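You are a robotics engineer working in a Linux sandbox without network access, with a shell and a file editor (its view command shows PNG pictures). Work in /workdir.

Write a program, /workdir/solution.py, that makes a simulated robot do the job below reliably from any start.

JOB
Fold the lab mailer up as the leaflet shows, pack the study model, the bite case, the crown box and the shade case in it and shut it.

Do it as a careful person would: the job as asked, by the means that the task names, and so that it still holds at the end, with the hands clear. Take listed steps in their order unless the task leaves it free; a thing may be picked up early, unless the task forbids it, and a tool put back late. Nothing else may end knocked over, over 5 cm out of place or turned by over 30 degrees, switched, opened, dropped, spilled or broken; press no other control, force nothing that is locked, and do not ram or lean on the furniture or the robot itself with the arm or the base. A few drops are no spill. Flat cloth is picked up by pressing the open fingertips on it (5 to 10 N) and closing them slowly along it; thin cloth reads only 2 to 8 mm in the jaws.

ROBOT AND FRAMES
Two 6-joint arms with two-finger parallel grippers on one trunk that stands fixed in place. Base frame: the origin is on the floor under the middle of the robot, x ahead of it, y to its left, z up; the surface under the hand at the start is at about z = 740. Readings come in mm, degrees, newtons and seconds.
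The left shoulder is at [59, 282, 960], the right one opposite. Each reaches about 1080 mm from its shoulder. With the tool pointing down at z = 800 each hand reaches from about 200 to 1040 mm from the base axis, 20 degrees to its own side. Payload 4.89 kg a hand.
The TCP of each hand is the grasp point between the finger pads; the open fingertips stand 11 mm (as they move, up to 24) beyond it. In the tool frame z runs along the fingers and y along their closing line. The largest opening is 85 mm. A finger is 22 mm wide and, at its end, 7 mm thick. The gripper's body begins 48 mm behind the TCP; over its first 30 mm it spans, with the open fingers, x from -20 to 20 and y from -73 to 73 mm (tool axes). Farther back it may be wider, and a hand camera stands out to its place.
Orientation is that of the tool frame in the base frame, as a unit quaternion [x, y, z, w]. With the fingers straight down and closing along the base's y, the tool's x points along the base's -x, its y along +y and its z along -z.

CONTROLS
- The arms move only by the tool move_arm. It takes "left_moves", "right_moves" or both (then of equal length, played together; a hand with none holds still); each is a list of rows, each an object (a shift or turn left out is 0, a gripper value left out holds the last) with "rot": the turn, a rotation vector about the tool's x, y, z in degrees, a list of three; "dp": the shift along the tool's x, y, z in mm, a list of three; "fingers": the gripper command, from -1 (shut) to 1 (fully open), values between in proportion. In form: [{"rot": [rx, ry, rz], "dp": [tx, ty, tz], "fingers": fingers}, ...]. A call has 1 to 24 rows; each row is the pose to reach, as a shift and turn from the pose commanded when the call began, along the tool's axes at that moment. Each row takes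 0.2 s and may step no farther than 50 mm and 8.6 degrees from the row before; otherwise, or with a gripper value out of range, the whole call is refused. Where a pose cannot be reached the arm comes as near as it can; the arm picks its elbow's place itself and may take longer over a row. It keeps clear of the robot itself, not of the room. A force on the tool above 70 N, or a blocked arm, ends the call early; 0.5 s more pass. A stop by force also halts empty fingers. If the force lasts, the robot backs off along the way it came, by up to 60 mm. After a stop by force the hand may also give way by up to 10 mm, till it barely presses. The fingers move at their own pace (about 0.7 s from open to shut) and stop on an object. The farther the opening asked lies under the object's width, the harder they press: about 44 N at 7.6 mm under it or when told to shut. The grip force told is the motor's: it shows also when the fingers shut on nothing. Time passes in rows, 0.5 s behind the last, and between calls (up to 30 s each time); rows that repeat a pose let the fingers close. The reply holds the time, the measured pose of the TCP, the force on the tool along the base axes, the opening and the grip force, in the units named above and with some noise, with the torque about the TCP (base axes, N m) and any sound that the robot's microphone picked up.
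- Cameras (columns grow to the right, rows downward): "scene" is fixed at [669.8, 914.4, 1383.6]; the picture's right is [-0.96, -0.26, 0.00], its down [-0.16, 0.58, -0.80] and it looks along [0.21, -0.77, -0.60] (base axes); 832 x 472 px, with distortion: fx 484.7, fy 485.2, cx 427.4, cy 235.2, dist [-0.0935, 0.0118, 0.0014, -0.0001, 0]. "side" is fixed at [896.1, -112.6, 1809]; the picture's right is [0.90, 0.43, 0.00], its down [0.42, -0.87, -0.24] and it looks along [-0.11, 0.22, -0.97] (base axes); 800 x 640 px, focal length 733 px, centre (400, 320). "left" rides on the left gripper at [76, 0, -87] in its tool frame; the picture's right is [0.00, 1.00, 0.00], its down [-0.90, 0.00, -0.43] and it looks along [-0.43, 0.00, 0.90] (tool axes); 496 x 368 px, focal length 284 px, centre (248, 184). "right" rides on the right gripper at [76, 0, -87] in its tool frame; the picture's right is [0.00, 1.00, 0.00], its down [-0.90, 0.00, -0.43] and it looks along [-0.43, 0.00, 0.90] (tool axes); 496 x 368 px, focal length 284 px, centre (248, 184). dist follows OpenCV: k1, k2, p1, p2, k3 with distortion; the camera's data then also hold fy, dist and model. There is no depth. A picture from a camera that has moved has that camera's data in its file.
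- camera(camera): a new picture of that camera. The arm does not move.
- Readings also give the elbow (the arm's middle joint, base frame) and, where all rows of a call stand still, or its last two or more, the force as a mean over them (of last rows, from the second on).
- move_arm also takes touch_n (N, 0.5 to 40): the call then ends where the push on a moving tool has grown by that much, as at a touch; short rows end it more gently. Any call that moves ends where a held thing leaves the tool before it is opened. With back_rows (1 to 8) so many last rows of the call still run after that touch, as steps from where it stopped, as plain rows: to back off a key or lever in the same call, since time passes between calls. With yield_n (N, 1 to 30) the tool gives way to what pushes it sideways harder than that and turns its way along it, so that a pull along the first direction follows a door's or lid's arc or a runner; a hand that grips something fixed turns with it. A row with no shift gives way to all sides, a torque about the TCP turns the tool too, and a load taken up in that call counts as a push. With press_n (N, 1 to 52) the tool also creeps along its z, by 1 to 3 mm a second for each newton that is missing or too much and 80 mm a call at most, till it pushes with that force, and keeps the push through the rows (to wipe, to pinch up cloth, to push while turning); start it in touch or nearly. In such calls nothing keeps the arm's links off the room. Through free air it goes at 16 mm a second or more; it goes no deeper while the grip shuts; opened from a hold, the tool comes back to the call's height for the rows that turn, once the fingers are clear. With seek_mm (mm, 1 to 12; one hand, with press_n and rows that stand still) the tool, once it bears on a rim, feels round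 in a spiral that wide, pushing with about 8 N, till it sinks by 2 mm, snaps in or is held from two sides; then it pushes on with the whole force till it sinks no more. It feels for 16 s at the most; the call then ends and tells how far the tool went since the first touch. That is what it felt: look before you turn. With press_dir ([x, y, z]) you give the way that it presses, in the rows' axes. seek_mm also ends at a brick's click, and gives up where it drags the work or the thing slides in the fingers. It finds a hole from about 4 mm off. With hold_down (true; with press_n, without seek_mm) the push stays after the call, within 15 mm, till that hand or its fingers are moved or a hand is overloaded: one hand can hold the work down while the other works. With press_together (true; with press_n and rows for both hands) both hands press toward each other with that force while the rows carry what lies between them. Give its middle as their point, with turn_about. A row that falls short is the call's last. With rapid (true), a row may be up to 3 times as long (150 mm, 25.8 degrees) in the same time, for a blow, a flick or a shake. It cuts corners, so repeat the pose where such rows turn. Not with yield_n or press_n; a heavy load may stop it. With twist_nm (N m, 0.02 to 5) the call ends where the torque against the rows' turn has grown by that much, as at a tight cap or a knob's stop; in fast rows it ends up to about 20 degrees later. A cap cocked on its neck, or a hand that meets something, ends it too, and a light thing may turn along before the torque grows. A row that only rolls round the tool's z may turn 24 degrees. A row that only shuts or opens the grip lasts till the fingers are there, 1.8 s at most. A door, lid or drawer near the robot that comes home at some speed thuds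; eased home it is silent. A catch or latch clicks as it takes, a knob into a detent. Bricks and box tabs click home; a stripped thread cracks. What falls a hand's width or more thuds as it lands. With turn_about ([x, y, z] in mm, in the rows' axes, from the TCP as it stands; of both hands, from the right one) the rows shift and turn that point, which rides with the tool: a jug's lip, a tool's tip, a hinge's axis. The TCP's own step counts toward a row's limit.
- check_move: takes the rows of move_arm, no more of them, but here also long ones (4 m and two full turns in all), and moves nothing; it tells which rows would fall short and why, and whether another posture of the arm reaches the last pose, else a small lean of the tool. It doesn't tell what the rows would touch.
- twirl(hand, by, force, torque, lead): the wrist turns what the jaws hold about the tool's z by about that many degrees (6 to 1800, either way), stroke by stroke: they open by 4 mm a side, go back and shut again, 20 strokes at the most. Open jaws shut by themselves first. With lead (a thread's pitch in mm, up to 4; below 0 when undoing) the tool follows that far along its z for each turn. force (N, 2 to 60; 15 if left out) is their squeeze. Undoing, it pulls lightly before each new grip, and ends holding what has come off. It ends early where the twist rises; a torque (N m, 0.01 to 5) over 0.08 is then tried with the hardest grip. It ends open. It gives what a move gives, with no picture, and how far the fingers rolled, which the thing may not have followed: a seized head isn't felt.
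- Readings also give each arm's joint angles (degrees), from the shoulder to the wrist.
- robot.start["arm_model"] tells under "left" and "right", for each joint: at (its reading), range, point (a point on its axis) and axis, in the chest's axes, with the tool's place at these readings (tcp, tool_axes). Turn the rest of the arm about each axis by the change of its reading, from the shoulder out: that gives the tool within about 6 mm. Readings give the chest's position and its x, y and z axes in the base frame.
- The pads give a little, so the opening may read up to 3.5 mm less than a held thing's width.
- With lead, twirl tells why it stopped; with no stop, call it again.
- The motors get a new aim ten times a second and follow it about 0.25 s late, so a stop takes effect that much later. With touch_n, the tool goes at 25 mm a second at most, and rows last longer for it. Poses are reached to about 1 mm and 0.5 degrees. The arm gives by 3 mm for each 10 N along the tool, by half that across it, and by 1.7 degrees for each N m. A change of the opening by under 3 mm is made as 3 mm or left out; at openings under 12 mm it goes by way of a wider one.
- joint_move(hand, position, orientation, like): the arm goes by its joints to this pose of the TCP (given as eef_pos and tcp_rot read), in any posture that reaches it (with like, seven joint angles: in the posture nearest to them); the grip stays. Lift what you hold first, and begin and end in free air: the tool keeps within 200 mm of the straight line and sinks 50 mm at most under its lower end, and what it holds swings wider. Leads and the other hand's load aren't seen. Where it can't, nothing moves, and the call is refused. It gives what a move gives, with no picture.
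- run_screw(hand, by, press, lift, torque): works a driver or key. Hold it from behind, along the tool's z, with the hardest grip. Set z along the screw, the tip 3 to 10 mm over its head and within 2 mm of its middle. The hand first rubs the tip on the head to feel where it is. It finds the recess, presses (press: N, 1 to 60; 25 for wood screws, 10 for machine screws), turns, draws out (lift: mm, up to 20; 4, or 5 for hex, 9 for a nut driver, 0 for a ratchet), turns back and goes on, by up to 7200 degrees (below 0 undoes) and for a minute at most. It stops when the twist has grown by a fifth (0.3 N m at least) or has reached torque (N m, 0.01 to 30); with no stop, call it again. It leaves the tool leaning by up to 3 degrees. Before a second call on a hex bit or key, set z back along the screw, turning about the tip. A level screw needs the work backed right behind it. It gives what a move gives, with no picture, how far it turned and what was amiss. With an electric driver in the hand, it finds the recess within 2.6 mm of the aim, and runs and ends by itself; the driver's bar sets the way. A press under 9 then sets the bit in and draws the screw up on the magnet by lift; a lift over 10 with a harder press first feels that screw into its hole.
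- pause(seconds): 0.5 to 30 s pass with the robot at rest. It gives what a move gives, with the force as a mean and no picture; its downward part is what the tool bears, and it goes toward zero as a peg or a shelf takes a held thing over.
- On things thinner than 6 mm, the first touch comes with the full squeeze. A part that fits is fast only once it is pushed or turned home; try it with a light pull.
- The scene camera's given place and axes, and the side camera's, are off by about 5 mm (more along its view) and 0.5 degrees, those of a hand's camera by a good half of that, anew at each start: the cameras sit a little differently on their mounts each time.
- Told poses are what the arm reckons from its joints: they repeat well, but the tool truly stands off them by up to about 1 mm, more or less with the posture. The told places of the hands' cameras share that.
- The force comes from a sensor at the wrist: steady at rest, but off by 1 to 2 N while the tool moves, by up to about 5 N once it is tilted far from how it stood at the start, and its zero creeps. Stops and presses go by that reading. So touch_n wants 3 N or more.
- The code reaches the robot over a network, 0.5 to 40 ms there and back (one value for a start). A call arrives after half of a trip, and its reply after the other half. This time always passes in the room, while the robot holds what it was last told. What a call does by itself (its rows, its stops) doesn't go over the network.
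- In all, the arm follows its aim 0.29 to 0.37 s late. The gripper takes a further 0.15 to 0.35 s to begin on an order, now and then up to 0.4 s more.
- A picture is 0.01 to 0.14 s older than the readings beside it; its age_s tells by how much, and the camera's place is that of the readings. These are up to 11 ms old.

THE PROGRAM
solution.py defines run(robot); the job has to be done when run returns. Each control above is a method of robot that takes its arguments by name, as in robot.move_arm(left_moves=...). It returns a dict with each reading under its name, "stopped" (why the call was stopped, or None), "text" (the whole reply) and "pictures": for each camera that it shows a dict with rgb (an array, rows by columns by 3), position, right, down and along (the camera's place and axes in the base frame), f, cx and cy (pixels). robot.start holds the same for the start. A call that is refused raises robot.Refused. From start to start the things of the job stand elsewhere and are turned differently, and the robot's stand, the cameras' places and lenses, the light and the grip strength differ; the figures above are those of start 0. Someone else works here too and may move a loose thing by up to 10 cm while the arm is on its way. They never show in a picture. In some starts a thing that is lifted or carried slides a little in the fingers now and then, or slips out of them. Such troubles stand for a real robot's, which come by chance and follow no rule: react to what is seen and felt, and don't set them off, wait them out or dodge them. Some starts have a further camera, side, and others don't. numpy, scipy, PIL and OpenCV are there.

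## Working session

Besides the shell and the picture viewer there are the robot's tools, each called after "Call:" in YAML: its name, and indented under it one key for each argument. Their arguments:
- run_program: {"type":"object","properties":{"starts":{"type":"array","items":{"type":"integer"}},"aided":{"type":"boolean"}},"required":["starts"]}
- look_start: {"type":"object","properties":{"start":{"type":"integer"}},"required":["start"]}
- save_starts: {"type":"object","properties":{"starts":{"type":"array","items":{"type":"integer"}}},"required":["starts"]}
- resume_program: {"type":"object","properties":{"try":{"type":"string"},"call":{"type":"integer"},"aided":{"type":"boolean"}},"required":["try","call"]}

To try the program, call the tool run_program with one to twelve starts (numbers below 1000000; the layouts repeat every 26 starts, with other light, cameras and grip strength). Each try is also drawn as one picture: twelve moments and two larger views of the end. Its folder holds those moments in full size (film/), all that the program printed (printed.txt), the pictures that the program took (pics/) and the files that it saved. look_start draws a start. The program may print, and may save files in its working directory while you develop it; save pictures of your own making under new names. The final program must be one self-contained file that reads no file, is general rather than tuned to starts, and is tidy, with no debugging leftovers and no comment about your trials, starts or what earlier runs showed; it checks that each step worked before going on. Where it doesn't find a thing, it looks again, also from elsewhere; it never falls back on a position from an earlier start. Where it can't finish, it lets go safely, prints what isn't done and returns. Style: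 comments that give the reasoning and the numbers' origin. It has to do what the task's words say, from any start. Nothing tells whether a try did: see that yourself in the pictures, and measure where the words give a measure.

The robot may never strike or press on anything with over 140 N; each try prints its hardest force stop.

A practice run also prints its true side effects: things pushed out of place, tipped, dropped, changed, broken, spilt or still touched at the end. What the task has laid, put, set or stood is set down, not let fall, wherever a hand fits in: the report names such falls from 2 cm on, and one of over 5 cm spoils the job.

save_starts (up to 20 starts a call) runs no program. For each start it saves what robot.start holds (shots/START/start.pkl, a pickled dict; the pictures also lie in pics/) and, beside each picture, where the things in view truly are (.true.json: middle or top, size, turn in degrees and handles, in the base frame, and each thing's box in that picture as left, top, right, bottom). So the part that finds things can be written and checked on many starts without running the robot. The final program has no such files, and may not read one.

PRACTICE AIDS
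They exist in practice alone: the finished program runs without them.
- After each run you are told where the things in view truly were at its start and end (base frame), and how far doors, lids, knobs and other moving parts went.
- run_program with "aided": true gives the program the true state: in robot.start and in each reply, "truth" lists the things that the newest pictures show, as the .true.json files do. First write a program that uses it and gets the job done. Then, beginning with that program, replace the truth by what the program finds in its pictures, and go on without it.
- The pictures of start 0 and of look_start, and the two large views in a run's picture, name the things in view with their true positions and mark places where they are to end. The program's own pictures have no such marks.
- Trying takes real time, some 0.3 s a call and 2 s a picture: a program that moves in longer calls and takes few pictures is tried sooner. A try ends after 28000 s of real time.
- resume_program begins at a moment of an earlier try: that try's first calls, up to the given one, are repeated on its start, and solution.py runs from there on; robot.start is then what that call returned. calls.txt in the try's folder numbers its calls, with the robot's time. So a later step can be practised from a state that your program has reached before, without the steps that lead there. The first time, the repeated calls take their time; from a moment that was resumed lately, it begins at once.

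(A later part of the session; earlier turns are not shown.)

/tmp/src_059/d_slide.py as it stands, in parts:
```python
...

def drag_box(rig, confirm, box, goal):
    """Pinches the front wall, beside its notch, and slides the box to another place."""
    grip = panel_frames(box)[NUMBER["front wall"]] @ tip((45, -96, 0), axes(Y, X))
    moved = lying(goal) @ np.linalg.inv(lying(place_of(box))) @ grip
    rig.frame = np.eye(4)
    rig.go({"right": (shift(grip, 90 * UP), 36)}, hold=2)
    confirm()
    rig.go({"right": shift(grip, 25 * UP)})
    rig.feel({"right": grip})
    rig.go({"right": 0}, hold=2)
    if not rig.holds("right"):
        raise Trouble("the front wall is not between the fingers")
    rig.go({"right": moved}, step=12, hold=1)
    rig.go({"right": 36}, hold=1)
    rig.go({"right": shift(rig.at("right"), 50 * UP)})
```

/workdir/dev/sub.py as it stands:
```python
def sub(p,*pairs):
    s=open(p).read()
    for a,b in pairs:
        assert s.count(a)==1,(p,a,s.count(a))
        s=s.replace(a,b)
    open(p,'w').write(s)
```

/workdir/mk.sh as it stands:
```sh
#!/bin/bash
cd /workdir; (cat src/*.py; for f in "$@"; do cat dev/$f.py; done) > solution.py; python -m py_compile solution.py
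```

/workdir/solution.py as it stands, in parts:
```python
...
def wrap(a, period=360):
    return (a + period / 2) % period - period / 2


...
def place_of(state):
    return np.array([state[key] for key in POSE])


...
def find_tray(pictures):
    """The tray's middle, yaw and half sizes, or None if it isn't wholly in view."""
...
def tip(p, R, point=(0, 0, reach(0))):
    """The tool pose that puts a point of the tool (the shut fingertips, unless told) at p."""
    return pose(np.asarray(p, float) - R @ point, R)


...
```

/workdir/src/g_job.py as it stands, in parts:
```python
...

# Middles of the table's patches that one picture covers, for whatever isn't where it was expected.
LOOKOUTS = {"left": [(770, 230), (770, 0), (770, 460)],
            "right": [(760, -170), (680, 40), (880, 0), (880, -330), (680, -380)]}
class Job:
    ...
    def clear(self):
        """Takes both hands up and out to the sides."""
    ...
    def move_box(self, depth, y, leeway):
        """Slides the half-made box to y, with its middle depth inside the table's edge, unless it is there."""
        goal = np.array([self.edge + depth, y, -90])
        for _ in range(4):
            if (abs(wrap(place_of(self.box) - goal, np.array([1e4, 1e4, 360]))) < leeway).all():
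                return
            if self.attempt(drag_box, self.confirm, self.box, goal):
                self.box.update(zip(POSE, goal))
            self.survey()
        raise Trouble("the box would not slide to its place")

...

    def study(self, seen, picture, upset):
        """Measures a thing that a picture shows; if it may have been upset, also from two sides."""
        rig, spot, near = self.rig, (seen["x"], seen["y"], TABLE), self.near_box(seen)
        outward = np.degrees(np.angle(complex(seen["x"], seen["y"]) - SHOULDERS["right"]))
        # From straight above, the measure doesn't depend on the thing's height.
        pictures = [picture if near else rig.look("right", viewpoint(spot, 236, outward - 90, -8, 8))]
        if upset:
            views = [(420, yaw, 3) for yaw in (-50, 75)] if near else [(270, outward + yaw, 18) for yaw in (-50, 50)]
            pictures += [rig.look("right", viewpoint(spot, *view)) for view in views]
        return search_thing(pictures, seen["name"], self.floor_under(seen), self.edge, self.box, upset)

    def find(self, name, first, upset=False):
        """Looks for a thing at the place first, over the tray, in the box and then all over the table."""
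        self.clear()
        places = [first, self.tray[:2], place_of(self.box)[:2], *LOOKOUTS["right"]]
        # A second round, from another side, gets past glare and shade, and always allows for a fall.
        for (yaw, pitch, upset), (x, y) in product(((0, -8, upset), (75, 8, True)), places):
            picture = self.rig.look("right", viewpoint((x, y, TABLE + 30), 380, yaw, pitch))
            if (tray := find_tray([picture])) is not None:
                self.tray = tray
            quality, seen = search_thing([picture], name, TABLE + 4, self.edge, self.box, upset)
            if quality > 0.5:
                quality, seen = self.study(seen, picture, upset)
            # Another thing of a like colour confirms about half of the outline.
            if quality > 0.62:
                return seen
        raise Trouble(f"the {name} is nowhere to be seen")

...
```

View /workdir/v/a.png

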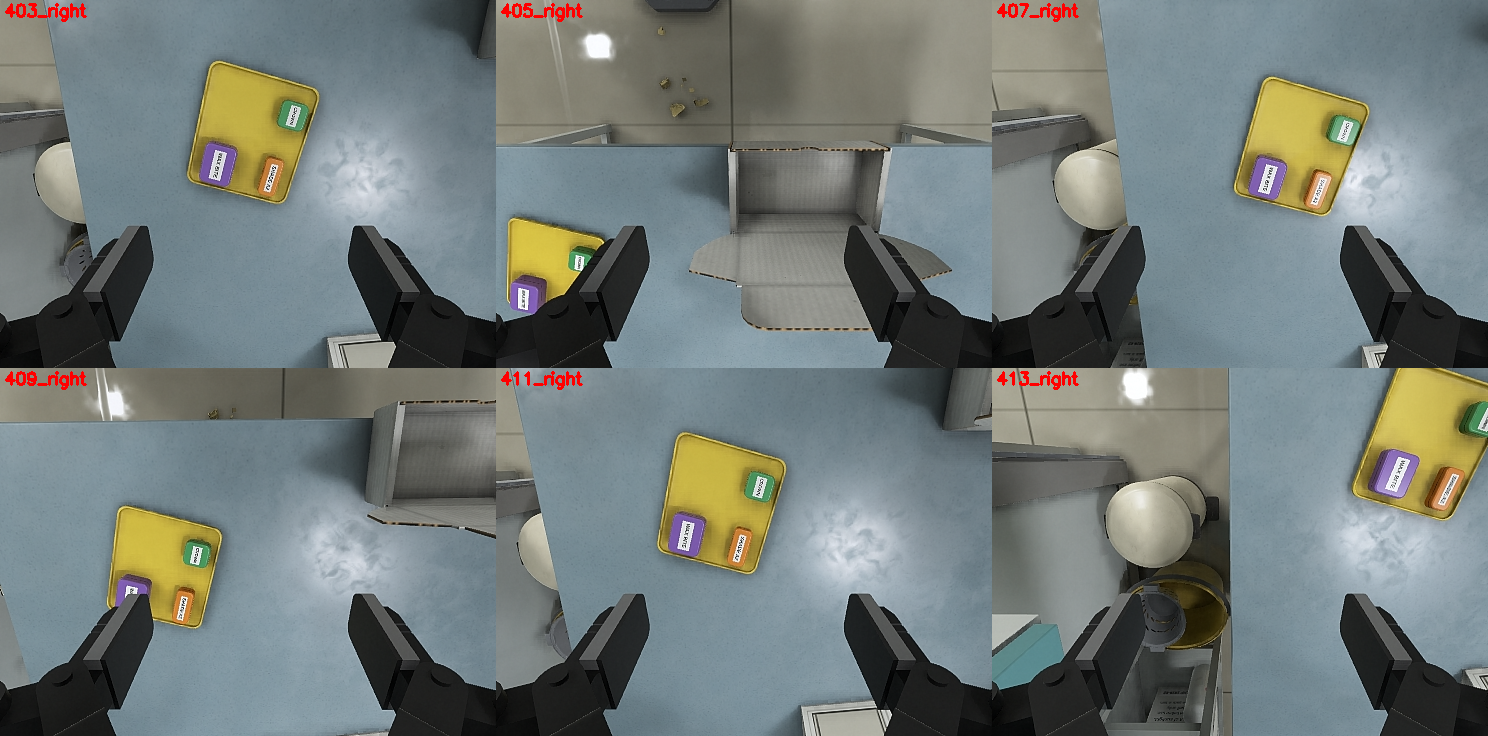

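View /workdir/runs/063_start174/film.png

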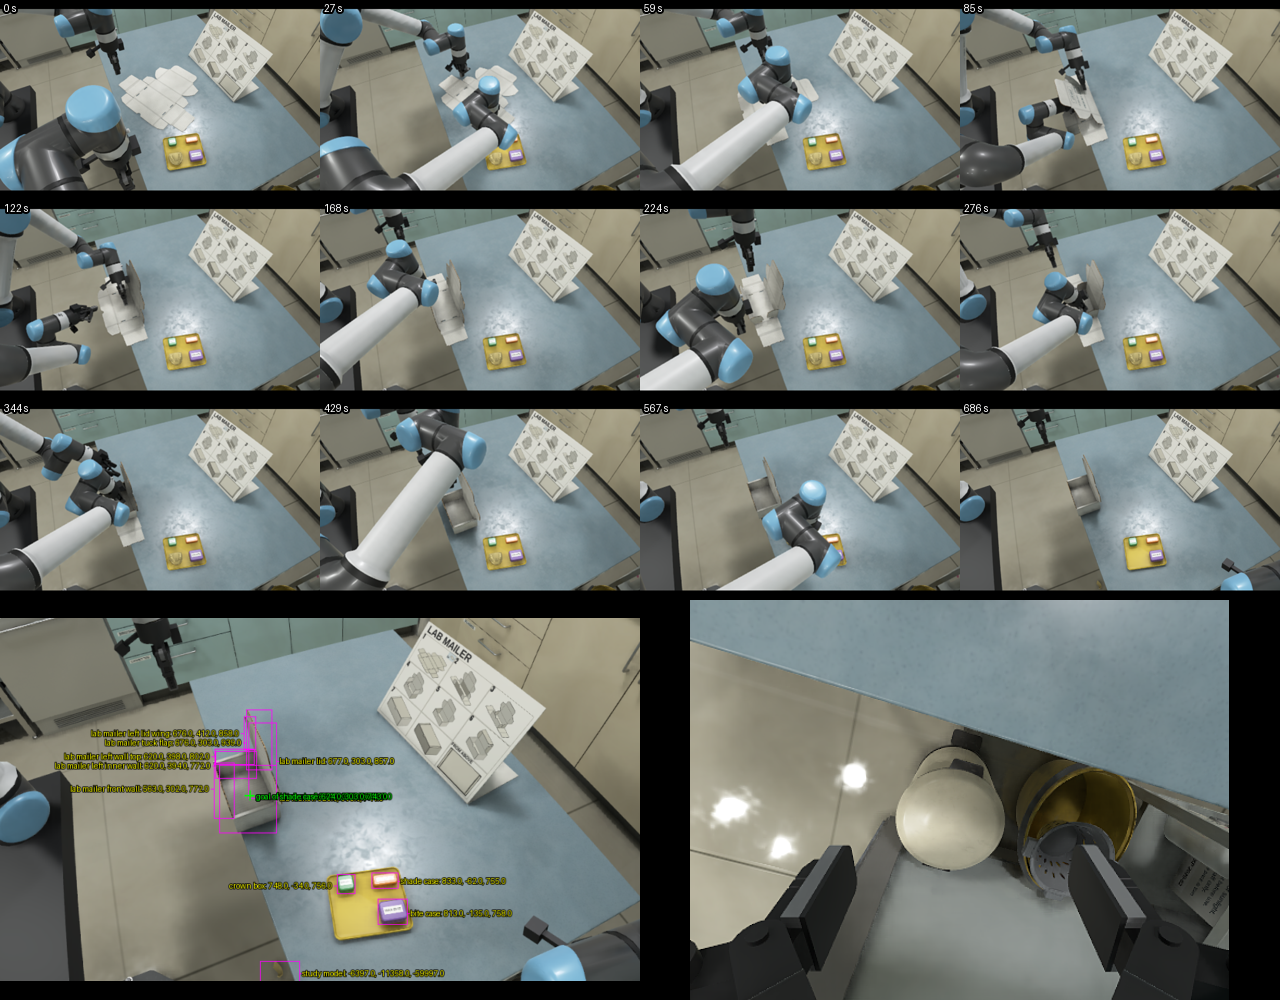

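```bash
cd /workdir && python - <<'E'
exec(open('dev/sub.py').read())
sub('src/g_job.py',
('''    def study(self, seen, picture, upset):
''','''    def plausible(self, seen):
        """A push or a fall leaves a thing within 190 mm of the line from tray to box; beyond is the room's clutter."""
        way, spot = (complex(*(place_of(state)[:2] - self.tray[:2])) for state in (self.box, seen))
        return abs(spot - np.clip((spot / way).real, 0, 1) * way) < 190

    def study(self, seen, picture, upset):
'''),
('''over the tray, in the box and then all over the table."""
        self.clear()
        places = [first, self.tray[:2], place_of(self.box)[:2], *LOOKOUTS["right"]]
''','''round the tray, in the box and between the two."""
        self.clear()
        tray, box = self.tray[:2], place_of(self.box)[:2]
        places = [first, tray, box, (tray + box) / 2, tray - (80, 60), tray + (60, 40)]
'''),
('''            if (tray := find_tray([picture])) is not None:
                self.tray = tray
''','''            if (moved := find_tray([picture])) is not None and np.linalg.norm(moved[:2] - tray) < 130:
                self.tray = moved
'''),
('''            if quality > 0.5:
                quality, seen = self.study(seen, picture, upset)
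            # Another thing of a like colour confirms about half of the outline.
            if quality > 0.62:
                return seen
''','''            if quality > 0.5 and self.plausible(seen):
                quality, seen = self.study(seen, picture, upset)
                # Another thing of a like colour confirms about half of the outline.
                if quality > 0.62 and self.plausible(seen):
                    return seen
'''),
("# Middles of the table's patches that one picture covers, for whatever isn't where it was expected.","# Middles of the table's patches that one picture covers, in the order in which they are searched."))
E
./mk.sh; awk 'length>120' solution.py; ./mk.sh dbg cl r6; cat >> solution.py <<'E'
RUN, FIRST_UPSET = '059_start174', False
DROPS = {'study model': [('x', 120)], 'bite case': [('d', 100), ('x', 120), ('x', 10)], 'crown box': [('x', 10)], 'shade case': [('x', 150), ('x', 10)]}
E
```

```text
(no output)
```

Call:
resume_program:
  try: "059_start174"
  call: 200
  aided: true

```text
start 174: the program ran to its end; ended at 988 s after 363 calls; force stops 0; side effects: lp bite was dropped, not set down; lp crown was dropped, not set down; bite case was let fall 9 cm into its place; crown box was let fall 6 cm into its place; picture: runs/064_start174/film.png
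truly, at the start (base frame, mm): lab mailer middle [761.0, 223.0, 741.0], turned -64.0 degrees; study model middle [729.0, -111.0, 759.0], turned -14.0 degrees; lab mailer inside top [764.0, 225.0, 743.0], turned -64.0 degrees; bite case middle [812.0, -133.0, 758.0], turned -14.0 degrees; crown box middle [746.0, -34.0, 756.0], turned -14.0 degrees; shade case middle [830.0, -59.0, 755.0], turned -14.0 degrees; lab mailer left front ear middle [631.0, 293.0, 741.0], turned to -0.0 degrees (shut 90.0, open 0.0); lab mailer left outer wall middle [704.0, 339.0, 741.0], turned to -0.0 degrees (shut 90.0, open 0.0); lab mailer left wall top middle [689.0, 370.0, 741.0], turned to 0.0 degrees (shut 90.0, open 0.0); lab mailer left inner wall middle [675.0, 399.0, 741.0], turned to 0.0 degrees (shut 90.0, open 0.0); lab mailer front wall middle [683.0, 185.0, 741.0], turned to 0.0 degrees (shut 90.0, open 0.0); lab mailer left back ear middle [785.0, 369.0, 741.0], turned to 0.0 degrees (shut 90.0, open 0.0); lab mailer back wall middle [839.0, 262.0, 741.0], turned to -0.0 degrees (shut 90.0, open 0.0); lab mailer right front ear middle [737.0, 78.0, 741.0], turned to -0.0 degrees (shut 90.0, open 0.0); lab mailer left lid wing middle [868.0, 398.0, 741.0], turned to 0.0 degrees (shut 90.0, open 0.0); lab mailer right outer wall middle [818.0, 107.0, 741.0], turned to -0.0 degrees (shut 90.0, open 0.0)
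truly, at the end (base frame, mm): lab mailer middle [617.0, 237.0, 741.0], turned -90.0 degrees; study model middle [639.0, 277.0, 756.0], turned -92.0 degrees; lab mailer inside top [621.0, 237.0, 743.0], turned -90.0 degrees; bite case middle [595.0, 180.0, 755.0], turned -101.0 degrees; crown box middle [597.0, 198.0, 785.0], turned 90.0 degrees; shade case middle [830.0, -59.0, 755.0], turned -14.0 degrees; lab mailer tuck flap middle [678.0, 237.0, 939.0], turned to 0.9 degrees (shut 90.0, open 0.0); lab mailer lid middle [676.0, 237.0, 857.0], turned to -1.5 degrees (shut 90.0, open 0.0); lab mailer left lid wing middle [676.0, 346.0, 858.0], turned to 0.0 degrees (shut 90.0, open 0.0); lab mailer right lid wing middle [676.0, 127.0, 858.0], turned to 0.0 degrees (shut 90.0, open 0.0); lab mailer right wall top middle [617.0, 141.0, 803.0], turned to 88.9 degrees (shut 90.0, open 0.0); lab mailer left wall top middle [617.0, 332.0, 802.0], turned to 91.6 degrees (shut 90.0, open 0.0); lab mailer right outer wall middle [617.0, 138.0, 772.0], turned to 89.5 degrees (shut 90.0, open 0.0); lab mailer right inner wall middle [617.0, 145.0, 773.0], turned to 90.4 degrees (shut 90.0, open 0.0); lab mailer back wall middle [674.0, 237.0, 772.0], turned to 89.6 degrees (shut 90.0, open 0.0); lab mailer front wall middle [560.0, 237.0, 772.0], turned to 89.4 degrees (shut 90.0, open 0.0)
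truly, parts that move: lab mailer left front ear turns from 90 (shut) to 0 (open) degrees: -0 at the start, -0 to 89.5 on the way, 89.5 at the end; lab mailer left outer wall turns from 90 (shut) to 0 (open) degrees: -0 at the start, -0 to 89.5 on the way, 89.5 at the end; lab mailer left wall top turns from 90 (shut) to 0 (open) degrees: 0 at the start, 0 to 91.7 on the way, 91.6 at the end; lab mailer left inner wall turns from 90 (shut) to 0 (open) degrees: 0 at the start, 0 to 87.8 on the way, 87.8 at the end; lab mailer front wall turns from 90 (shut) to 0 (open) degrees: 0 at the start, 0 to 89.8 on the way, 89.4 at the end; lab mailer left back ear turns from 90 (shut) to 0 (open) degrees: 0 at the start, 0 to 89.5 on the way, 89.5 at the end; lab mailer back wall turns from 90 (shut) to 0 (open) degrees: -0 at the start, -0 to 89.8 on the way, 89.6 at the end; lab mailer right front ear turns from 90 (shut) to 0 (open) degrees: -0 at the start, -0 to 89.5 on the way, 89.5 at the end
Looking again: TEST drop at [116.7 -12.3 106.4].
Looking again: TEST drop at [278.4  99.9  76.4].
Looking again: TEST drop at [116.7 -22.9 111.4].
Looking again: TEST drop at [  0.  -16.1 112.4].
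Looking again: the hand has no room at the bite case.
Looking again: the hand has no room at the bite case.
Looking again: the hand has no room at the bite case.
Looking again: TEST drop at [  0.  -16.7 111. ].
Looking again: the crown box has slid in the fingers, or the box has been moved.
Looking again: a finger met something on its way down.
Looking again: a finger met something on its way down.
Looking again: a finger met something on its way down.
Looking again: a finger met something on its way down.
Traceback (most recent call last):
  File "solution.py", line 1795, in run
    job.pack(name)
    ~~~~~~~~^^^^^^
  File "solution.py", line 1628, in pack
    self.box_on_table()
    ~~~~~~~~~~~~~~~~~^^
  File "solution.py", line 1550, in box_on_table
    self.move_box(92, 175, (30, 30, 6))
    ~~~~~~~~~~~~~^^^^^^^^^^^^^^^^^^^^^^
  File "solution.py", line 1516, in move_box
    raise Trouble("the box would not slide to its place")
<run_path>.Trouble: the box would not slide to its place
```

```bash
cd /workdir && grep '^\*' runs/064_start174/trace.txt | grep -v hardest | grep -v 'survey\|confirm' | cut -c1-220
```

```text
* [8] find x2 study model [ 728.1 -111.   -14.1] 746.0 box [288.   66.3] (58, 52, 26) rp [0 0] err [-0.9  0.   0. ] 0 tilt 0
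* [32] find x4 study model [631.4 -85.5  56.9] 748.1561816025561 box [261.8 -30.2] (58, 52, 26) rp [-2.4 -8. ] err [-1.1 -0.7  8. ] 179 tilt 180
* [61] find x3 study model [684.1 213.4  90.6] 751.4167053524636 box [-37.   24.4] (58, 52, 26) rp [-9.9 -5.3] err [-0.1  0.2  8.2] 180 tilt 180
* [66] find x2 bite case [ 811.4 -132.8  -14.7] 746.0 box [309.8 150.1] (56, 44, 24) rp [0 0] err [-0.6  0.2  0. ] -1 tilt 0
* [90] find x4 bite case [ 768.9 -102.8  140.9] 745.6630778402275 box [279.8 107.3] (56, 44, 24) rp [-0.  -0.4] err [-0.1  0.1 -0.3] 0 tilt 0
* [112] find x3 bite case [710.6  62.1  10.7] 740.0846445127831 box [115.   49.7] [56. 24. 44.] rp [-2.1  0.5] err [-0.4 -0.1  0.1] 1 tilt 90
* [135] find x4 bite case [711.5  62.5  10.4] 738.9796658720641 box [237.2  90.1] [56. 24. 44.] rp [-1.3 -0.8] err [ 0.1 -0.  -1. ] 0 tilt 90
* [166] find x7 bite case [599.6 242.8  79.3] 745.7531130162785 box [ 56.6 -22.5] (56, 44, 24) rp [-1.6  1.3] err [0.3 0.1 2.7] -1 tilt 0
* [177] find x3 bite case [600.3 242.8  79.7] 745.667428108393 box [ 56.7 -21.5] (56, 44, 24) rp [-3.4  0.1] err [ 0.6 -0.   2.6] 0 tilt 0
* [188] find x3 bite case [598.1 243.6  80.4] 745.7840871636753 box [ 55.7 -23.9] (56, 44, 24) rp [ 6.1 -0.2] err [0.4 0.4 2.7] 0 tilt 0
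* [199] find x3 bite case [599.7 243.   79.7] 744.6711398452693 box [ 56.4 -22.1] (56, 44, 24) rp [-1.   0.7] err [0.5 0.2 1.7] 0 tilt 0
* [216] find x1 crown box [745.8 -33.2 -14.9] 746.0 box [208.5  80.9] (36, 36, 20) rp [0 0] err [-0.2  0.8  0. ] -1 tilt 0
* [239] find x4 crown box [745.1 -33.6 -15. ] 746.3738461256728 box [271.7 123.8] (36, 36, 20) rp [-0.2  1.5] err [-0.6  0.4  0.4] -1 tilt 0
* [261] find x3 crown box [597.6 232.6  23. ] 744.7385136338511 box [  3.7 -21.6] [36. 20. 36.] rp [-1.4  1. ] err [-0.3 -0.9  1.7] 3 tilt 90
* [291] find x3 crown box [600.5 233.   21.5] 743.3238503343923 box [  3.3 -18.5] [36. 20. 36.] rp [-3.8 -5.3] err [ 0.5 -0.5  0.2] 2 tilt 90
* [319] find x3 crown box [593.2 197.6  90.2] 767.0435309873077 box [ 38.8 -26.4] [36. 20. 36.] rp [-1.1  0.9] err [-0.2 -0.1  0. ] -1 tilt 90
```

```bash
cd /workdir && python - <<'E'
exec(open('dev/sub.py').read())
sub('src/g_job.py',
('''        for _ in range(4):
            if (abs(wrap(place_of(self.box) - goal''','''        # Later attempts take hold on the other side of the notch, in case a packed thing is in the finger's way.
        for x in (45, 45, -25, -25, 45):
            if (abs(wrap(place_of(self.box) - goal'''),
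('self.confirm, self.box, goal):','self.confirm, self.box, goal, x):'))
sub('src/d_slide.py',
('''def drag_box(rig, confirm, box, goal):
    """Pinches the front wall, beside its notch, and''','''def drag_box(rig, confirm, box, goal, x):
    """Pinches the front wall x from its notch, and'''),('tip((45, -96, 0)','tip((x, -96, 0)'))
E
./mk.sh; awk 'length>120' solution.py; cp solution.py dev/final_065.txt; rm -rf /tmp/src_065; cp -r src /tmp/src_065
```

```text
(no output)
```

Call:
run_program:
  starts: [181,182,183,184,185,186,187,188,189,190,191,192]

```text
start 181: the program ran to its end; ended at 734 s after 379 calls; force stops 0; side effects: none; picture: runs/065_start181/film.png
truly, at the start (base frame, mm): lab mailer middle [826.0, 247.0, 741.0], turned 7.0 degrees; study model middle [767.0, -121.0, 759.0], turned -75.0 degrees; lab mailer inside top [825.0, 251.0, 743.0], turned 7.0 degrees; bite case middle [788.0, -205.0, 758.0], turned -75.0 degrees; crown box middle [843.0, -99.0, 756.0], turned -75.0 degrees; shade case middle [861.0, -185.0, 755.0], turned -75.0 degrees; lab mailer left inner wall middle [631.0, 222.0, 741.0], turned to 0.0 degrees (shut 90.0, open 0.0); lab mailer left wall top middle [664.0, 226.0, 741.0], turned to 0.0 degrees (shut 90.0, open 0.0); lab mailer left outer wall middle [698.0, 230.0, 741.0], turned to -0.0 degrees (shut 90.0, open 0.0); lab mailer left back ear middle [696.0, 316.0, 741.0], turned to 0.0 degrees (shut 90.0, open 0.0); lab mailer left front ear middle [718.0, 147.0, 741.0], turned to -0.0 degrees (shut 90.0, open 0.0); lab mailer left lid wing middle [695.0, 404.0, 741.0], turned to 0.0 degrees (shut 90.0, open 0.0); lab mailer back wall middle [814.0, 333.0, 741.0], turned to -0.0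 degrees (shut 90.0, open 0.0); yellow job tray middle [810.0, -154.0, 745.0], turned -75.0 degrees; lab mailer front wall middle [837.0, 161.0, 741.0], turned to 0.0 degrees (shut 90.0, open 0.0); lab mailer lid middle [804.0, 418.0, 741.0], turned to -0.0 degrees (shut 90.0, open 0.0)
truly, at the end (base frame, mm): lab mailer middle [667.0, 174.0, 741.0], turned -89.0 degrees; study model middle [689.0, 210.0, 756.0], turned -89.0 degrees; lab mailer inside top [671.0, 174.0, 743.0], turned -89.0 degrees; bite case middle [694.0, 138.0, 755.0], turned -89.0 degrees; crown box middle [646.0, 136.0, 753.0], turned -89.0 degrees; shade case middle [640.0, 207.0, 752.0], turned -89.0 degrees; lab mailer right wall top middle [670.0, 79.0, 802.0], turned to 90.8 degrees (shut 90.0, open 0.0); lab mailer left wall top middle [665.0, 269.0, 802.0], turned to 91.2 degrees (shut 90.0, open 0.0); lab mailer right front ear middle [638.0, 78.0, 771.0], turned to 89.5 degrees (shut 90.0, open 0.0); lab mailer left front ear middle [633.0, 268.0, 771.0], turned to 89.5 degrees (shut 90.0, open 0.0); lab mailer right outer wall middle [670.0, 76.0, 772.0], turned to 89.5 degrees (shut 90.0, open 0.0); lab mailer left outer wall middle [665.0, 273.0, 772.0], turned to 89.6 degrees (shut 90.0, open 0.0); lab mailer right lid wing middle [670.0, 92.0, 779.0], turned to 103.3 degrees (shut 90.0, open 0.0); lab mailer left lid wing middle [666.0, 258.0, 779.0], turned to 98.8 degrees (shut 90.0, open 0.0); lab mailer right inner wall middle [670.0, 83.0, 772.0], turned to 88.5 degrees (shut 90.0, open 0.0); lab mailer left inner wall middle [665.0, 265.0, 772.0], turned to 88.1 degrees (shut 90.0, open 0.0)
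truly, parts that move: lab mailer left inner wall turns from 90 (shut) to 0 (open) degrees: 0 at the start, 0 to 109.5 on the way, 88.1 at the end; lab mailer left wall top turns from 90 (shut) to 0 (open) degrees: 0 at the start, 0 to 93.7 on the way, 91.2 at the end; lab mailer left outer wall turns from 90 (shut) to 0 (open) degrees: -0 at the start, -0 to 91 on the way, 89.6 at the end; lab mailer left back ear turns from 90 (shut) to 0 (open) degrees: 0 at the start, -11.8 to 162.8 on the way, 89.5 at the end; lab mailer left front ear turns from 90 (shut) to 0 (open) degrees: -0 at the start, -13.4 to 160.5 on the way, 89.5 at the end; lab mailer left lid wing turns from 90 (shut) to 0 (open) degrees: 0 at the start, 0 to 172 on the way, 98.8 at the end; lab mailer back wall turns from 90 (shut) to 0 (open) degrees: -0 at the start, -0.3 to 140.6 on the way, 91.2 at the end; lab mailer front wall turns from 90 (shut) to 0 (open) degrees: 0 at the start, -1.3 to 141.3 on the way, 89.2 at the end
The mailer is folded, packed and shut.

start 182: the program ran to its end; ended at 754 s after 394 calls; force stops 0; side effects: none; picture: runs/065_start182/film.png
truly, at the start (base frame, mm): lab mailer middle [823.0, 262.0, 741.0], turned -5.0 degrees; study model middle [793.0, -140.0, 759.0], turned -17.0 degrees; lab mailer inside top [824.0, 266.0, 743.0], turned -5.0 degrees; bite case middle [875.0, -166.0, 758.0], turned -17.0 degrees; crown box middle [814.0, -64.0, 756.0], turned -17.0 degrees; shade case middle [897.0, -93.0, 755.0], turned -17.0 degrees; lab mailer left inner wall middle [628.0, 280.0, 741.0], turned to 0.0 degrees (shut 90.0, open 0.0); yellow job tray middle [843.0, -121.0, 745.0], turned -17.0 degrees; lab mailer left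 wall top middle [661.0, 277.0, 741.0], turned to 0.0 degrees (shut 90.0, open 0.0); lab mailer left outer wall middle [695.0, 274.0, 741.0], turned to -0.0 degrees (shut 90.0, open 0.0); lab mailer left back ear middle [712.0, 358.0, 741.0], turned to 0.0 degrees (shut 90.0, open 0.0); lab mailer left front ear middle [696.0, 188.0, 741.0], turned to -0.0 degrees (shut 90.0, open 0.0); lab mailer left lid wing middle [731.0, 444.0, 741.0], turned to 0.0 degrees (shut 90.0, open 0.0)
truly, at the end (base frame, mm): lab mailer middle [666.0, 174.0, 741.0], turned -89.0 degrees; study model middle [686.0, 210.0, 756.0], turned -90.0 degrees; lab mailer inside top [670.0, 174.0, 743.0], turned -89.0 degrees; bite case middle [692.0, 137.0, 755.0], turned -89.0 degrees; crown box middle [646.0, 137.0, 753.0], turned 1.0 degrees; shade case middle [637.0, 205.0, 752.0], turned -89.0 degrees; lab mailer left wall top middle [665.0, 269.0, 803.0], turned to 85.2 degrees (shut 90.0, open 0.0); lab mailer right wall top middle [667.0, 79.0, 803.0], turned to 85.2 degrees (shut 90.0, open 0.0); lab mailer right front ear middle [635.0, 78.0, 771.0], turned to 89.5 degrees (shut 90.0, open 0.0); lab mailer left front ear middle [633.0, 269.0, 771.0], turned to 89.5 degrees (shut 90.0, open 0.0); lab mailer left outer wall middle [665.0, 272.0, 772.0], turned to 89.6 degrees (shut 90.0, open 0.0); lab mailer right outer wall middle [667.0, 75.0, 772.0], turned to 89.6 degrees (shut 90.0, open 0.0); lab mailer right inner wall middle [667.0, 82.0, 773.0], turned to 94.1 degrees (shut 90.0, open 0.0); lab mailer left inner wall middle [665.0, 265.0, 773.0], turned to 94.1 degrees (shut 90.0, open 0.0); lab mailer left lid wing middle [666.0, 256.0, 778.0], turned to 102.3 degrees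 (shut 90.0, open 0.0); lab mailer right lid wing middle [667.0, 92.0, 778.0], turned to 103.3 degrees (shut 90.0, open 0.0)
truly, parts that move: lab mailer left inner wall turns from 90 (shut) to 0 (open) degrees: 0 at the start, 0 to 109.7 on the way, 94.1 at the end; lab mailer left wall top turns from 90 (shut) to 0 (open) degrees: 0 at the start, 0 to 94.6 on the way, 85.2 at the end; lab mailer left outer wall turns from 90 (shut) to 0 (open) degrees: -0 at the start, -0.2 to 91 on the way, 89.6 at the end; lab mailer left back ear turns from 90 (shut) to 0 (open) degrees: 0 at the start, -14.7 to 160.9 on the way, 89.5 at the end; lab mailer left front ear turns from 90 (shut) to 0 (open) degrees: -0 at the start, -11.2 to 161.4 on the way, 89.5 at the end; lab mailer left lid wing turns from 90 (shut) to 0 (open) degrees: 0 at the start, 0 to 172 on the way, 102.3 at the end; lab mailer front wall turns from 90 (shut) to 0 (open) degrees: 0 at the start, -1.2 to 140.2 on the way, 89.2 at the end; lab mailer back wall turns from 90 (shut) to 0 (open) degrees: -0 at the start, -0.3 to 141.9 on the way, 91.2 at the end
Looking again: the study model may have been moved.
The mailer is folded, packed and shut.

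start 183: the program ran to its end; ended at 500 s after 190 calls; force stops 1, the hardest at 70 N; side effects: lab mailer on the floor; picture: runs/065_start183/film.png
truly, at the start (base frame, mm): lab mailer middle [751.0, 136.0, 741.0], turned -122.0 degrees; study model middle [799.0, -198.0, 759.0], turned -90.0 degrees; lab mailer inside top [754.0, 134.0, 743.0], turned -122.0 degrees; bite case middle [798.0, -284.0, 758.0], turned -90.0 degrees; crown box middle [878.0, -196.0, 756.0], turned -90.0 degrees; shade case middle [874.0, -284.0, 755.0], turned -90.0 degrees; lab mailer right front ear middle [614.0, 81.0, 741.0], turned to -0.0 degrees (shut 90.0, open 0.0); lab mailer front wall middle [677.0, 183.0, 741.0], turned to 0.0 degrees (shut 90.0, open 0.0); lab mailer right outer wall middle [682.0, 27.0, 741.0], turned to -0.0 degrees (shut 90.0, open 0.0); lab mailer right wall top middle [664.0, -1.0, 741.0], turned to 0.0 degrees (shut 90.0, open 0.0); lab mailer right inner wall middle [646.0, -29.0, 741.0], turned to 0.0 degrees (shut 90.0, open 0.0); yellow job tray middle [832.0, -240.0, 745.0], turned -90.0 degrees; lab mailer left front ear middle [742.0, 284.0, 741.0], turned to -0.0 degrees (shut 90.0, open 0.0); lab mailer right back ear middle [759.0, -11.0, 741.0], turned to 0.0 degrees (shut 90.0, open 0.0); lab mailer back wall middle [824.0, 90.0, 741.0], turned to -0.0 degrees (shut 90.0, open 0.0); lab mailer left outer wall middle [820.0, 245.0, 741.0], turned to -0.0 degrees (shut 90.0, open 0.0)
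truly, at the end (base frame, mm): lab mailer middle [682.0, 101.0, 58.0], turned 49.0 degrees; study model middle [799.0, -198.0, 759.0], turned -90.0 degrees; bite case middle [798.0, -284.0, 758.0], turned -90.0 degrees; crown box middle [878.0, -196.0, 756.0], turned -90.0 degrees; shade case middle [874.0, -284.0, 755.0], turned -90.0 degrees
truly, parts that move: lab mailer right front ear turns from 90 (shut) to 0 (open) degrees: -0 at the start, -10.7 to 159.1 on the way, 89.3 at the end; lab mailer front wall turns from 90 (shut) to 0 (open) degrees: 0 at the start, -1.2 to 140 on the way, 87.9 at the end; lab mailer right outer wall turns from 90 (shut) to 0 (open) degrees: -0 at the start, -0 to 90.5 on the way, 88.3 at the end; lab mailer right wall top turns from 90 (shut) to 0 (open) degrees: 0 at the start, 0 to 98.9 on the way, 94.1 at the end; lab mailer right inner wall turns from 90 (shut) to 0 (open) degrees: 0 at the start, 0 to 53.2 on the way, 45.5 at the end; lab mailer left front ear turns from 90 (shut) to 0 (open) degrees: -0 at the start, -10.7 to 160.7 on the way, 89.5 at the end; lab mailer right back ear turns from 90 (shut) to 0 (open) degrees: 0 at the start, -5.4 to 163.3 on the way, 89.3 at the end; lab mailer back wall turns from 90 (shut) to 0 (open) degrees: -0 at the start, -0.2 to 142.2 on the way, 88 at the end
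Looking again: the arm stopped in row 5 (left hand): the force on the tool passed its limit at 70 N (the readings are from after the stop); the commanded pose is now the measured one.
Giving up: the mailer is nowhere to be seen as it should be. Not done: raise and roll the side walls; pack the study model; pack the bite case; pack the crown box; pack the shade case; fold the lid's wings and tuck flap; shut the lid.

start 184: the program ran to its end; ended at 764 s after 381 calls; force stops 0; side effects: none; picture: runs/065_start184/film.png
truly, at the start (base frame, mm): lab mailer middle [805.0, 176.0, 741.0], turned 40.0 degrees; study model middle [783.0, -156.0, 759.0], turned 120.0 degrees; lab mailer inside top [803.0, 179.0, 743.0], turned 40.0 degrees; bite case middle [741.0, -81.0, 758.0], turned 120.0 degrees; crown box middle [716.0, -197.0, 756.0], turned 120.0 degrees; shade case middle [675.0, -119.0, 755.0], turned 120.0 degrees; yellow job tray middle [733.0, -136.0, 745.0], turned 120.0 degrees; lab mailer left lid wing middle [610.0, 239.0, 741.0], turned to 0.0 degrees (shut 90.0, open 0.0); lab mailer tuck flap middle [642.0, 371.0, 741.0], turned to -0.0 degrees (shut 90.0, open 0.0); lab mailer lid middle [695.0, 309.0, 741.0], turned to -0.0 degrees (shut 90.0, open 0.0); lab mailer left back ear middle [658.0, 165.0, 741.0], turned to 0.0 degrees (shut 90.0, open 0.0); lab mailer back wall middle [749.0, 243.0, 741.0], turned to -0.0 degrees (shut 90.0, open 0.0); lab mailer left outer wall middle [707.0, 94.0, 741.0], turned to -0.0 degrees (shut 90.0, open 0.0); lab mailer left wall top middle [681.0, 72.0, 741.0], turned to 0.0 degrees (shut 90.0, open 0.0); lab mailer left inner wall middle [655.0, 50.0, 741.0], turned to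 0.0 degrees (shut 90.0, open 0.0); lab mailer right lid wing middle [778.0, 379.0, 741.0], turned to 0.0 degrees (shut 90.0, open 0.0)
truly, at the end (base frame, mm): lab mailer middle [665.0, 175.0, 741.0], turned -90.0 degrees; study model middle [686.0, 211.0, 756.0], turned 92.0 degrees; lab mailer inside top [669.0, 175.0, 743.0], turned -90.0 degrees; bite case middle [690.0, 137.0, 755.0], turned 90.0 degrees; crown box middle [644.0, 137.0, 753.0], turned 90.0 degrees; shade case middle [640.0, 206.0, 752.0], turned 90.0 degrees; lab mailer right wall top middle [665.0, 80.0, 803.0], turned to 88.4 degrees (shut 90.0, open 0.0); lab mailer left wall top middle [664.0, 270.0, 803.0], turned to 88.6 degrees (shut 90.0, open 0.0); lab mailer right front ear middle [633.0, 80.0, 771.0], turned to 89.5 degrees (shut 90.0, open 0.0); lab mailer left front ear middle [633.0, 270.0, 771.0], turned to 89.5 degrees (shut 90.0, open 0.0); lab mailer right outer wall middle [665.0, 76.0, 772.0], turned to 89.5 degrees (shut 90.0, open 0.0); lab mailer left outer wall middle [664.0, 273.0, 772.0], turned to 89.5 degrees (shut 90.0, open 0.0); lab mailer right inner wall middle [665.0, 83.0, 773.0], turned to 90.9 degrees (shut 90.0, open 0.0); lab mailer left inner wall middle [664.0, 266.0, 773.0], turned to 90.8 degrees (shut 90.0, open 0.0); lab mailer left lid wing middle [665.0, 258.0, 778.0], turned to 98.8 degrees (shut 90.0, open 0.0); lab mailer right lid wing middle [666.0, 93.0, 778.0], turned to 103.3 degrees (shut 90.0, open 0.0)
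truly, parts that move: lab mailer left lid wing turns from 90 (shut) to 0 (open) degrees: 0 at the start, 0 to 172 on the way, 98.8 at the end; lab mailer tuck flap turns from 90 (shut) to 0 (open) degrees: -0 at the start, -0.8 to 115.5 on the way, 88.4 at the end; lab mailer lid turns from 90 (shut) to 0 (open) degrees: -0 at the start, -5.9 to 91.2 on the way, 91.2 at the end; lab mailer left back ear turns from 90 (shut) to 0 (open) degrees: 0 at the start, -13.6 to 163.2 on the way, 89.5 at the end; lab mailer back wall turns from 90 (shut) to 0 (open) degrees: -0 at the start, -0.3 to 141.4 on the way, 91.2 at the end; lab mailer left outer wall turns from 90 (shut) to 0 (open) degrees: -0 at the start, -0.4 to 90.9 on the way, 89.5 at the end; lab mailer left wall top turns from 90 (shut) to 0 (open) degrees: 0 at the start, 0 to 92.5 on the way, 88.6 at the end; lab mailer left inner wall turns from 90 (shut) to 0 (open) degrees: 0 at the start, 0 to 109.4 on the way, 90.8 at the end
The mailer is folded, packed and shut.

start 185: the program ran to its end; ended at 766 s after 383 calls; force stops 0; side effects: none; picture: runs/065_start185/film.png
truly, at the start (base frame, mm): lab mailer middle [766.0, 206.0, 741.0], turned -100.0 degrees; study model middle [845.0, -141.0, 759.0], turned 115.0 degrees; lab mailer inside top [770.0, 206.0, 743.0], turned -100.0 degrees; bite case middle [810.0, -62.0, 758.0], turned 115.0 degrees; crown box middle [774.0, -175.0, 756.0], turned 115.0 degrees; shade case middle [741.0, -94.0, 755.0], turned 115.0 degrees; lab mailer front wall middle [681.0, 221.0, 741.0], turned to 0.0 degrees (shut 90.0, open 0.0); lab mailer left front ear middle [702.0, 339.0, 741.0], turned to -0.0 degrees (shut 90.0,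 open 0.0); lab mailer left outer wall middle [788.0, 333.0, 741.0], turned to -0.0 degrees (shut 90.0, open 0.0); lab mailer right front ear middle [661.0, 103.0, 741.0], turned to -0.0 degrees (shut 90.0, open 0.0); lab mailer left wall top middle [794.0, 367.0, 741.0], turned to 0.0 degrees (shut 90.0, open 0.0); lab mailer right outer wall middle [744.0, 79.0, 741.0], turned to -0.0 degrees (shut 90.0, open 0.0); lab mailer back wall middle [852.0, 191.0, 741.0], turned to -0.0 degrees (shut 90.0, open 0.0); lab mailer left inner wall middle [800.0, 400.0, 741.0], turned to 0.0 degrees (shut 90.0, open 0.0); lab mailer left back ear middle [871.0, 310.0, 741.0], turned to 0.0 degrees (shut 90.0, open 0.0); lab mailer right wall top middle [738.0, 46.0, 741.0], turned to 0.0 degrees (shut 90.0, open 0.0)
truly, at the end (base frame, mm): lab mailer middle [664.0, 174.0, 741.0], turned -89.0 degrees; study model middle [684.0, 212.0, 756.0], turned 92.0 degrees; bite case middle [690.0, 138.0, 755.0], turned 91.0 degrees; crown box middle [642.0, 137.0, 753.0], turned 91.0 degrees; shade case middle [636.0, 206.0, 752.0], turned 91.0 degrees; lab mailer left wall top middle [663.0, 269.0, 803.0], turned to 86.7 degrees (shut 90.0, open 0.0); lab mailer right wall top middle [666.0, 79.0, 803.0], turned to 85.4 degrees (shut 90.0, open 0.0); lab mailer left front ear middle [631.0, 269.0, 771.0], turned to 89.5 degrees (shut 90.0, open 0.0); lab mailer right front ear middle [634.0, 78.0, 771.0], turned to 89.5 degrees (shut 90.0, open 0.0); lab mailer left outer wall middle [663.0, 273.0, 772.0], turned to 89.6 degrees (shut 90.0, open 0.0); lab mailer right outer wall middle [666.0, 76.0, 772.0], turned to 89.6 degrees (shut 90.0, open 0.0); lab mailer left inner wall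 middle [663.0, 265.0, 773.0], turned to 92.6 degrees (shut 90.0, open 0.0); lab mailer left lid wing middle [664.0, 257.0, 778.0], turned to 99.2 degrees (shut 90.0, open 0.0); lab mailer right inner wall middle [666.0, 83.0, 773.0], turned to 93.9 degrees (shut 90.0, open 0.0); lab mailer right lid wing middle [666.0, 92.0, 779.0], turned to 103.3 degrees (shut 90.0, open 0.0); lab mailer left back ear middle [694.0, 270.0, 770.0], turned to 89.5 degrees (shut 90.0, open 0.0)
truly, parts that move: lab mailer front wall turns from 90 (shut) to 0 (open) degrees: 0 at the start, -1.2 to 139.9 on the way, 89.2 at the end; lab mailer left front ear turns from 90 (shut) to 0 (open) degrees: -0 at the start, -10.4 to 161 on the way, 89.5 at the end; lab mailer left outer wall turns from 90 (shut) to 0 (open) degrees: -0 at the start, -0 to 91.1 on the way, 89.6 at the end; lab mailer right front ear turns from 90 (shut) to 0 (open) degrees: -0 at the start, -10.4 to 160.6 on the way, 89.5 at the end; lab mailer left wall top turns from 90 (shut) to 0 (open) degrees: 0 at the start, 0 to 94.2 on the way, 86.7 at the end; lab mailer right outer wall turns from 90 (shut) to 0 (open) degrees: -0 at the start, -0 to 90.5 on the way, 89.6 at the end; lab mailer back wall turns from 90 (shut) to 0 (open) degrees: -0 at the start, -0.3 to 142 on the way, 91.1 at the end; lab mailer left inner wall turns from 90 (shut) to 0 (open) degrees: 0 at the start, 0 to 109.5 on the way, 92.6 at the end
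Looking again: the crown box may have been moved.
The mailer is folded, packed and shut.

start 186: the program ran to its end; ended at 776 s after 398 calls; force stops 0; side effects: none; picture: runs/065_start186/film.png
truly, at the start (base frame, mm): lab mailer middle [828.0, 140.0, 741.0], turned 32.0 degrees; study model middle [724.0, -274.0, 759.0], turned 67.0 degrees; lab mailer inside top [826.0, 144.0, 743.0], turned 32.0 degrees; bite case middle [758.0, -195.0, 758.0], turned 67.0 degrees; crown box middle [650.0, -246.0, 756.0], turned 67.0 degrees; shade case middle [688.0, -166.0, 755.0], turned 67.0 degrees; yellow job tray middle [709.0, -223.0, 745.0], turned 67.0 degrees; lab mailer left lid wing middle [643.0, 229.0, 741.0], turned to 0.0 degrees (shut 90.0, open 0.0); lab mailer left back ear middle [681.0, 150.0, 741.0], turned to 0.0 degrees (shut 90.0, open 0.0); lab mailer tuck flap middle [693.0, 356.0, 741.0], turned to -0.0 degrees (shut 90.0, open 0.0); lab mailer lid middle [737.0, 287.0, 741.0], turned to -0.0 degrees (shut 90.0, open 0.0); lab mailer left inner wall middle [662.0, 37.0, 741.0], turned to 0.0 degrees (shut 90.0, open 0.0); lab mailer left wall top middle [690.0, 54.0, 741.0], turned to 0.0 degrees (shut 90.0, open 0.0); lab mailer left outer wall middle [719.0, 72.0, 741.0], turned to -0.0 degrees (shut 90.0, open 0.0); lab mailer back wall middle [782.0, 214.0, 741.0], turned to -0.0 degrees (shut 90.0, open 0.0)
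truly, at the end (base frame, mm): lab mailer middle [665.0, 173.0, 741.0], turned -90.0 degrees; study model middle [685.0, 209.0, 756.0], turned 91.0 degrees; lab mailer inside top [669.0, 173.0, 743.0], turned -90.0 degrees; bite case middle [691.0, 137.0, 755.0], turned 91.0 degrees; crown box middle [643.0, 135.0, 753.0], turned 90.0 degrees; shade case middle [637.0, 205.0, 752.0], turned 90.0 degrees; lab mailer left wall top middle [664.0, 268.0, 803.0], turned to 85.6 degrees (shut 90.0, open 0.0); lab mailer right wall top middle [666.0, 78.0, 803.0], turned to 89.7 degrees (shut 90.0, open 0.0); lab mailer right front ear middle [634.0, 78.0, 771.0], turned to 89.5 degrees (shut 90.0, open 0.0); lab mailer left front ear middle [632.0, 268.0, 771.0], turned to 89.5 degrees (shut 90.0, open 0.0); lab mailer right outer wall middle [666.0, 75.0, 772.0], turned to 89.5 degrees (shut 90.0, open 0.0); lab mailer left outer wall middle [664.0, 272.0, 772.0], turned to 89.6 degrees (shut 90.0, open 0.0); lab mailer left inner wall middle [664.0, 264.0, 773.0], turned to 93.7 degrees (shut 90.0, open 0.0); lab mailer right inner wall middle [666.0, 82.0, 773.0], turned to 89.6 degrees (shut 90.0, open 0.0); lab mailer right lid wing middle [666.0, 91.0, 778.0], turned to 103.3 degrees (shut 90.0, open 0.0); lab mailer left lid wing middle [665.0, 255.0, 778.0], turned to 102.3 degrees (shut 90.0, open 0.0)
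truly, parts that move: lab mailer left lid wing turns from 90 (shut) to 0 (open) degrees: 0 at the start, 0 to 172 on the way, 102.3 at the end; lab mailer left back ear turns from 90 (shut) to 0 (open) degrees: 0 at the start, -13.9 to 162.8 on the way, 89.5 at the end; lab mailer tuck flap turns from 90 (shut) to 0 (open) degrees: -0 at the start, -0 to 115.4 on the way, 88.4 at the end; lab mailer lid turns from 90 (shut) to 0 (open) degrees: -0 at the start, -5.9 to 91.2 on the way, 91.2 at the end; lab mailer left inner wall turns from 90 (shut) to 0 (open) degrees: 0 at the start, 0 to 109.8 on the way, 93.7 at the end; lab mailer left wall top turns from 90 (shut) to 0 (open) degrees: 0 at the start, 0 to 92.9 on the way, 85.6 at the end; lab mailer left outer wall turns from 90 (shut) to 0 (open) degrees: -0 at the start, -0.2 to 90.9 on the way, 89.6 at the end; lab mailer back wall turns from 90 (shut) to 0 (open) degrees: -0 at the start, -0.2 to 141.6 on the way, 91.2 at the end
The mailer is folded, packed and shut.

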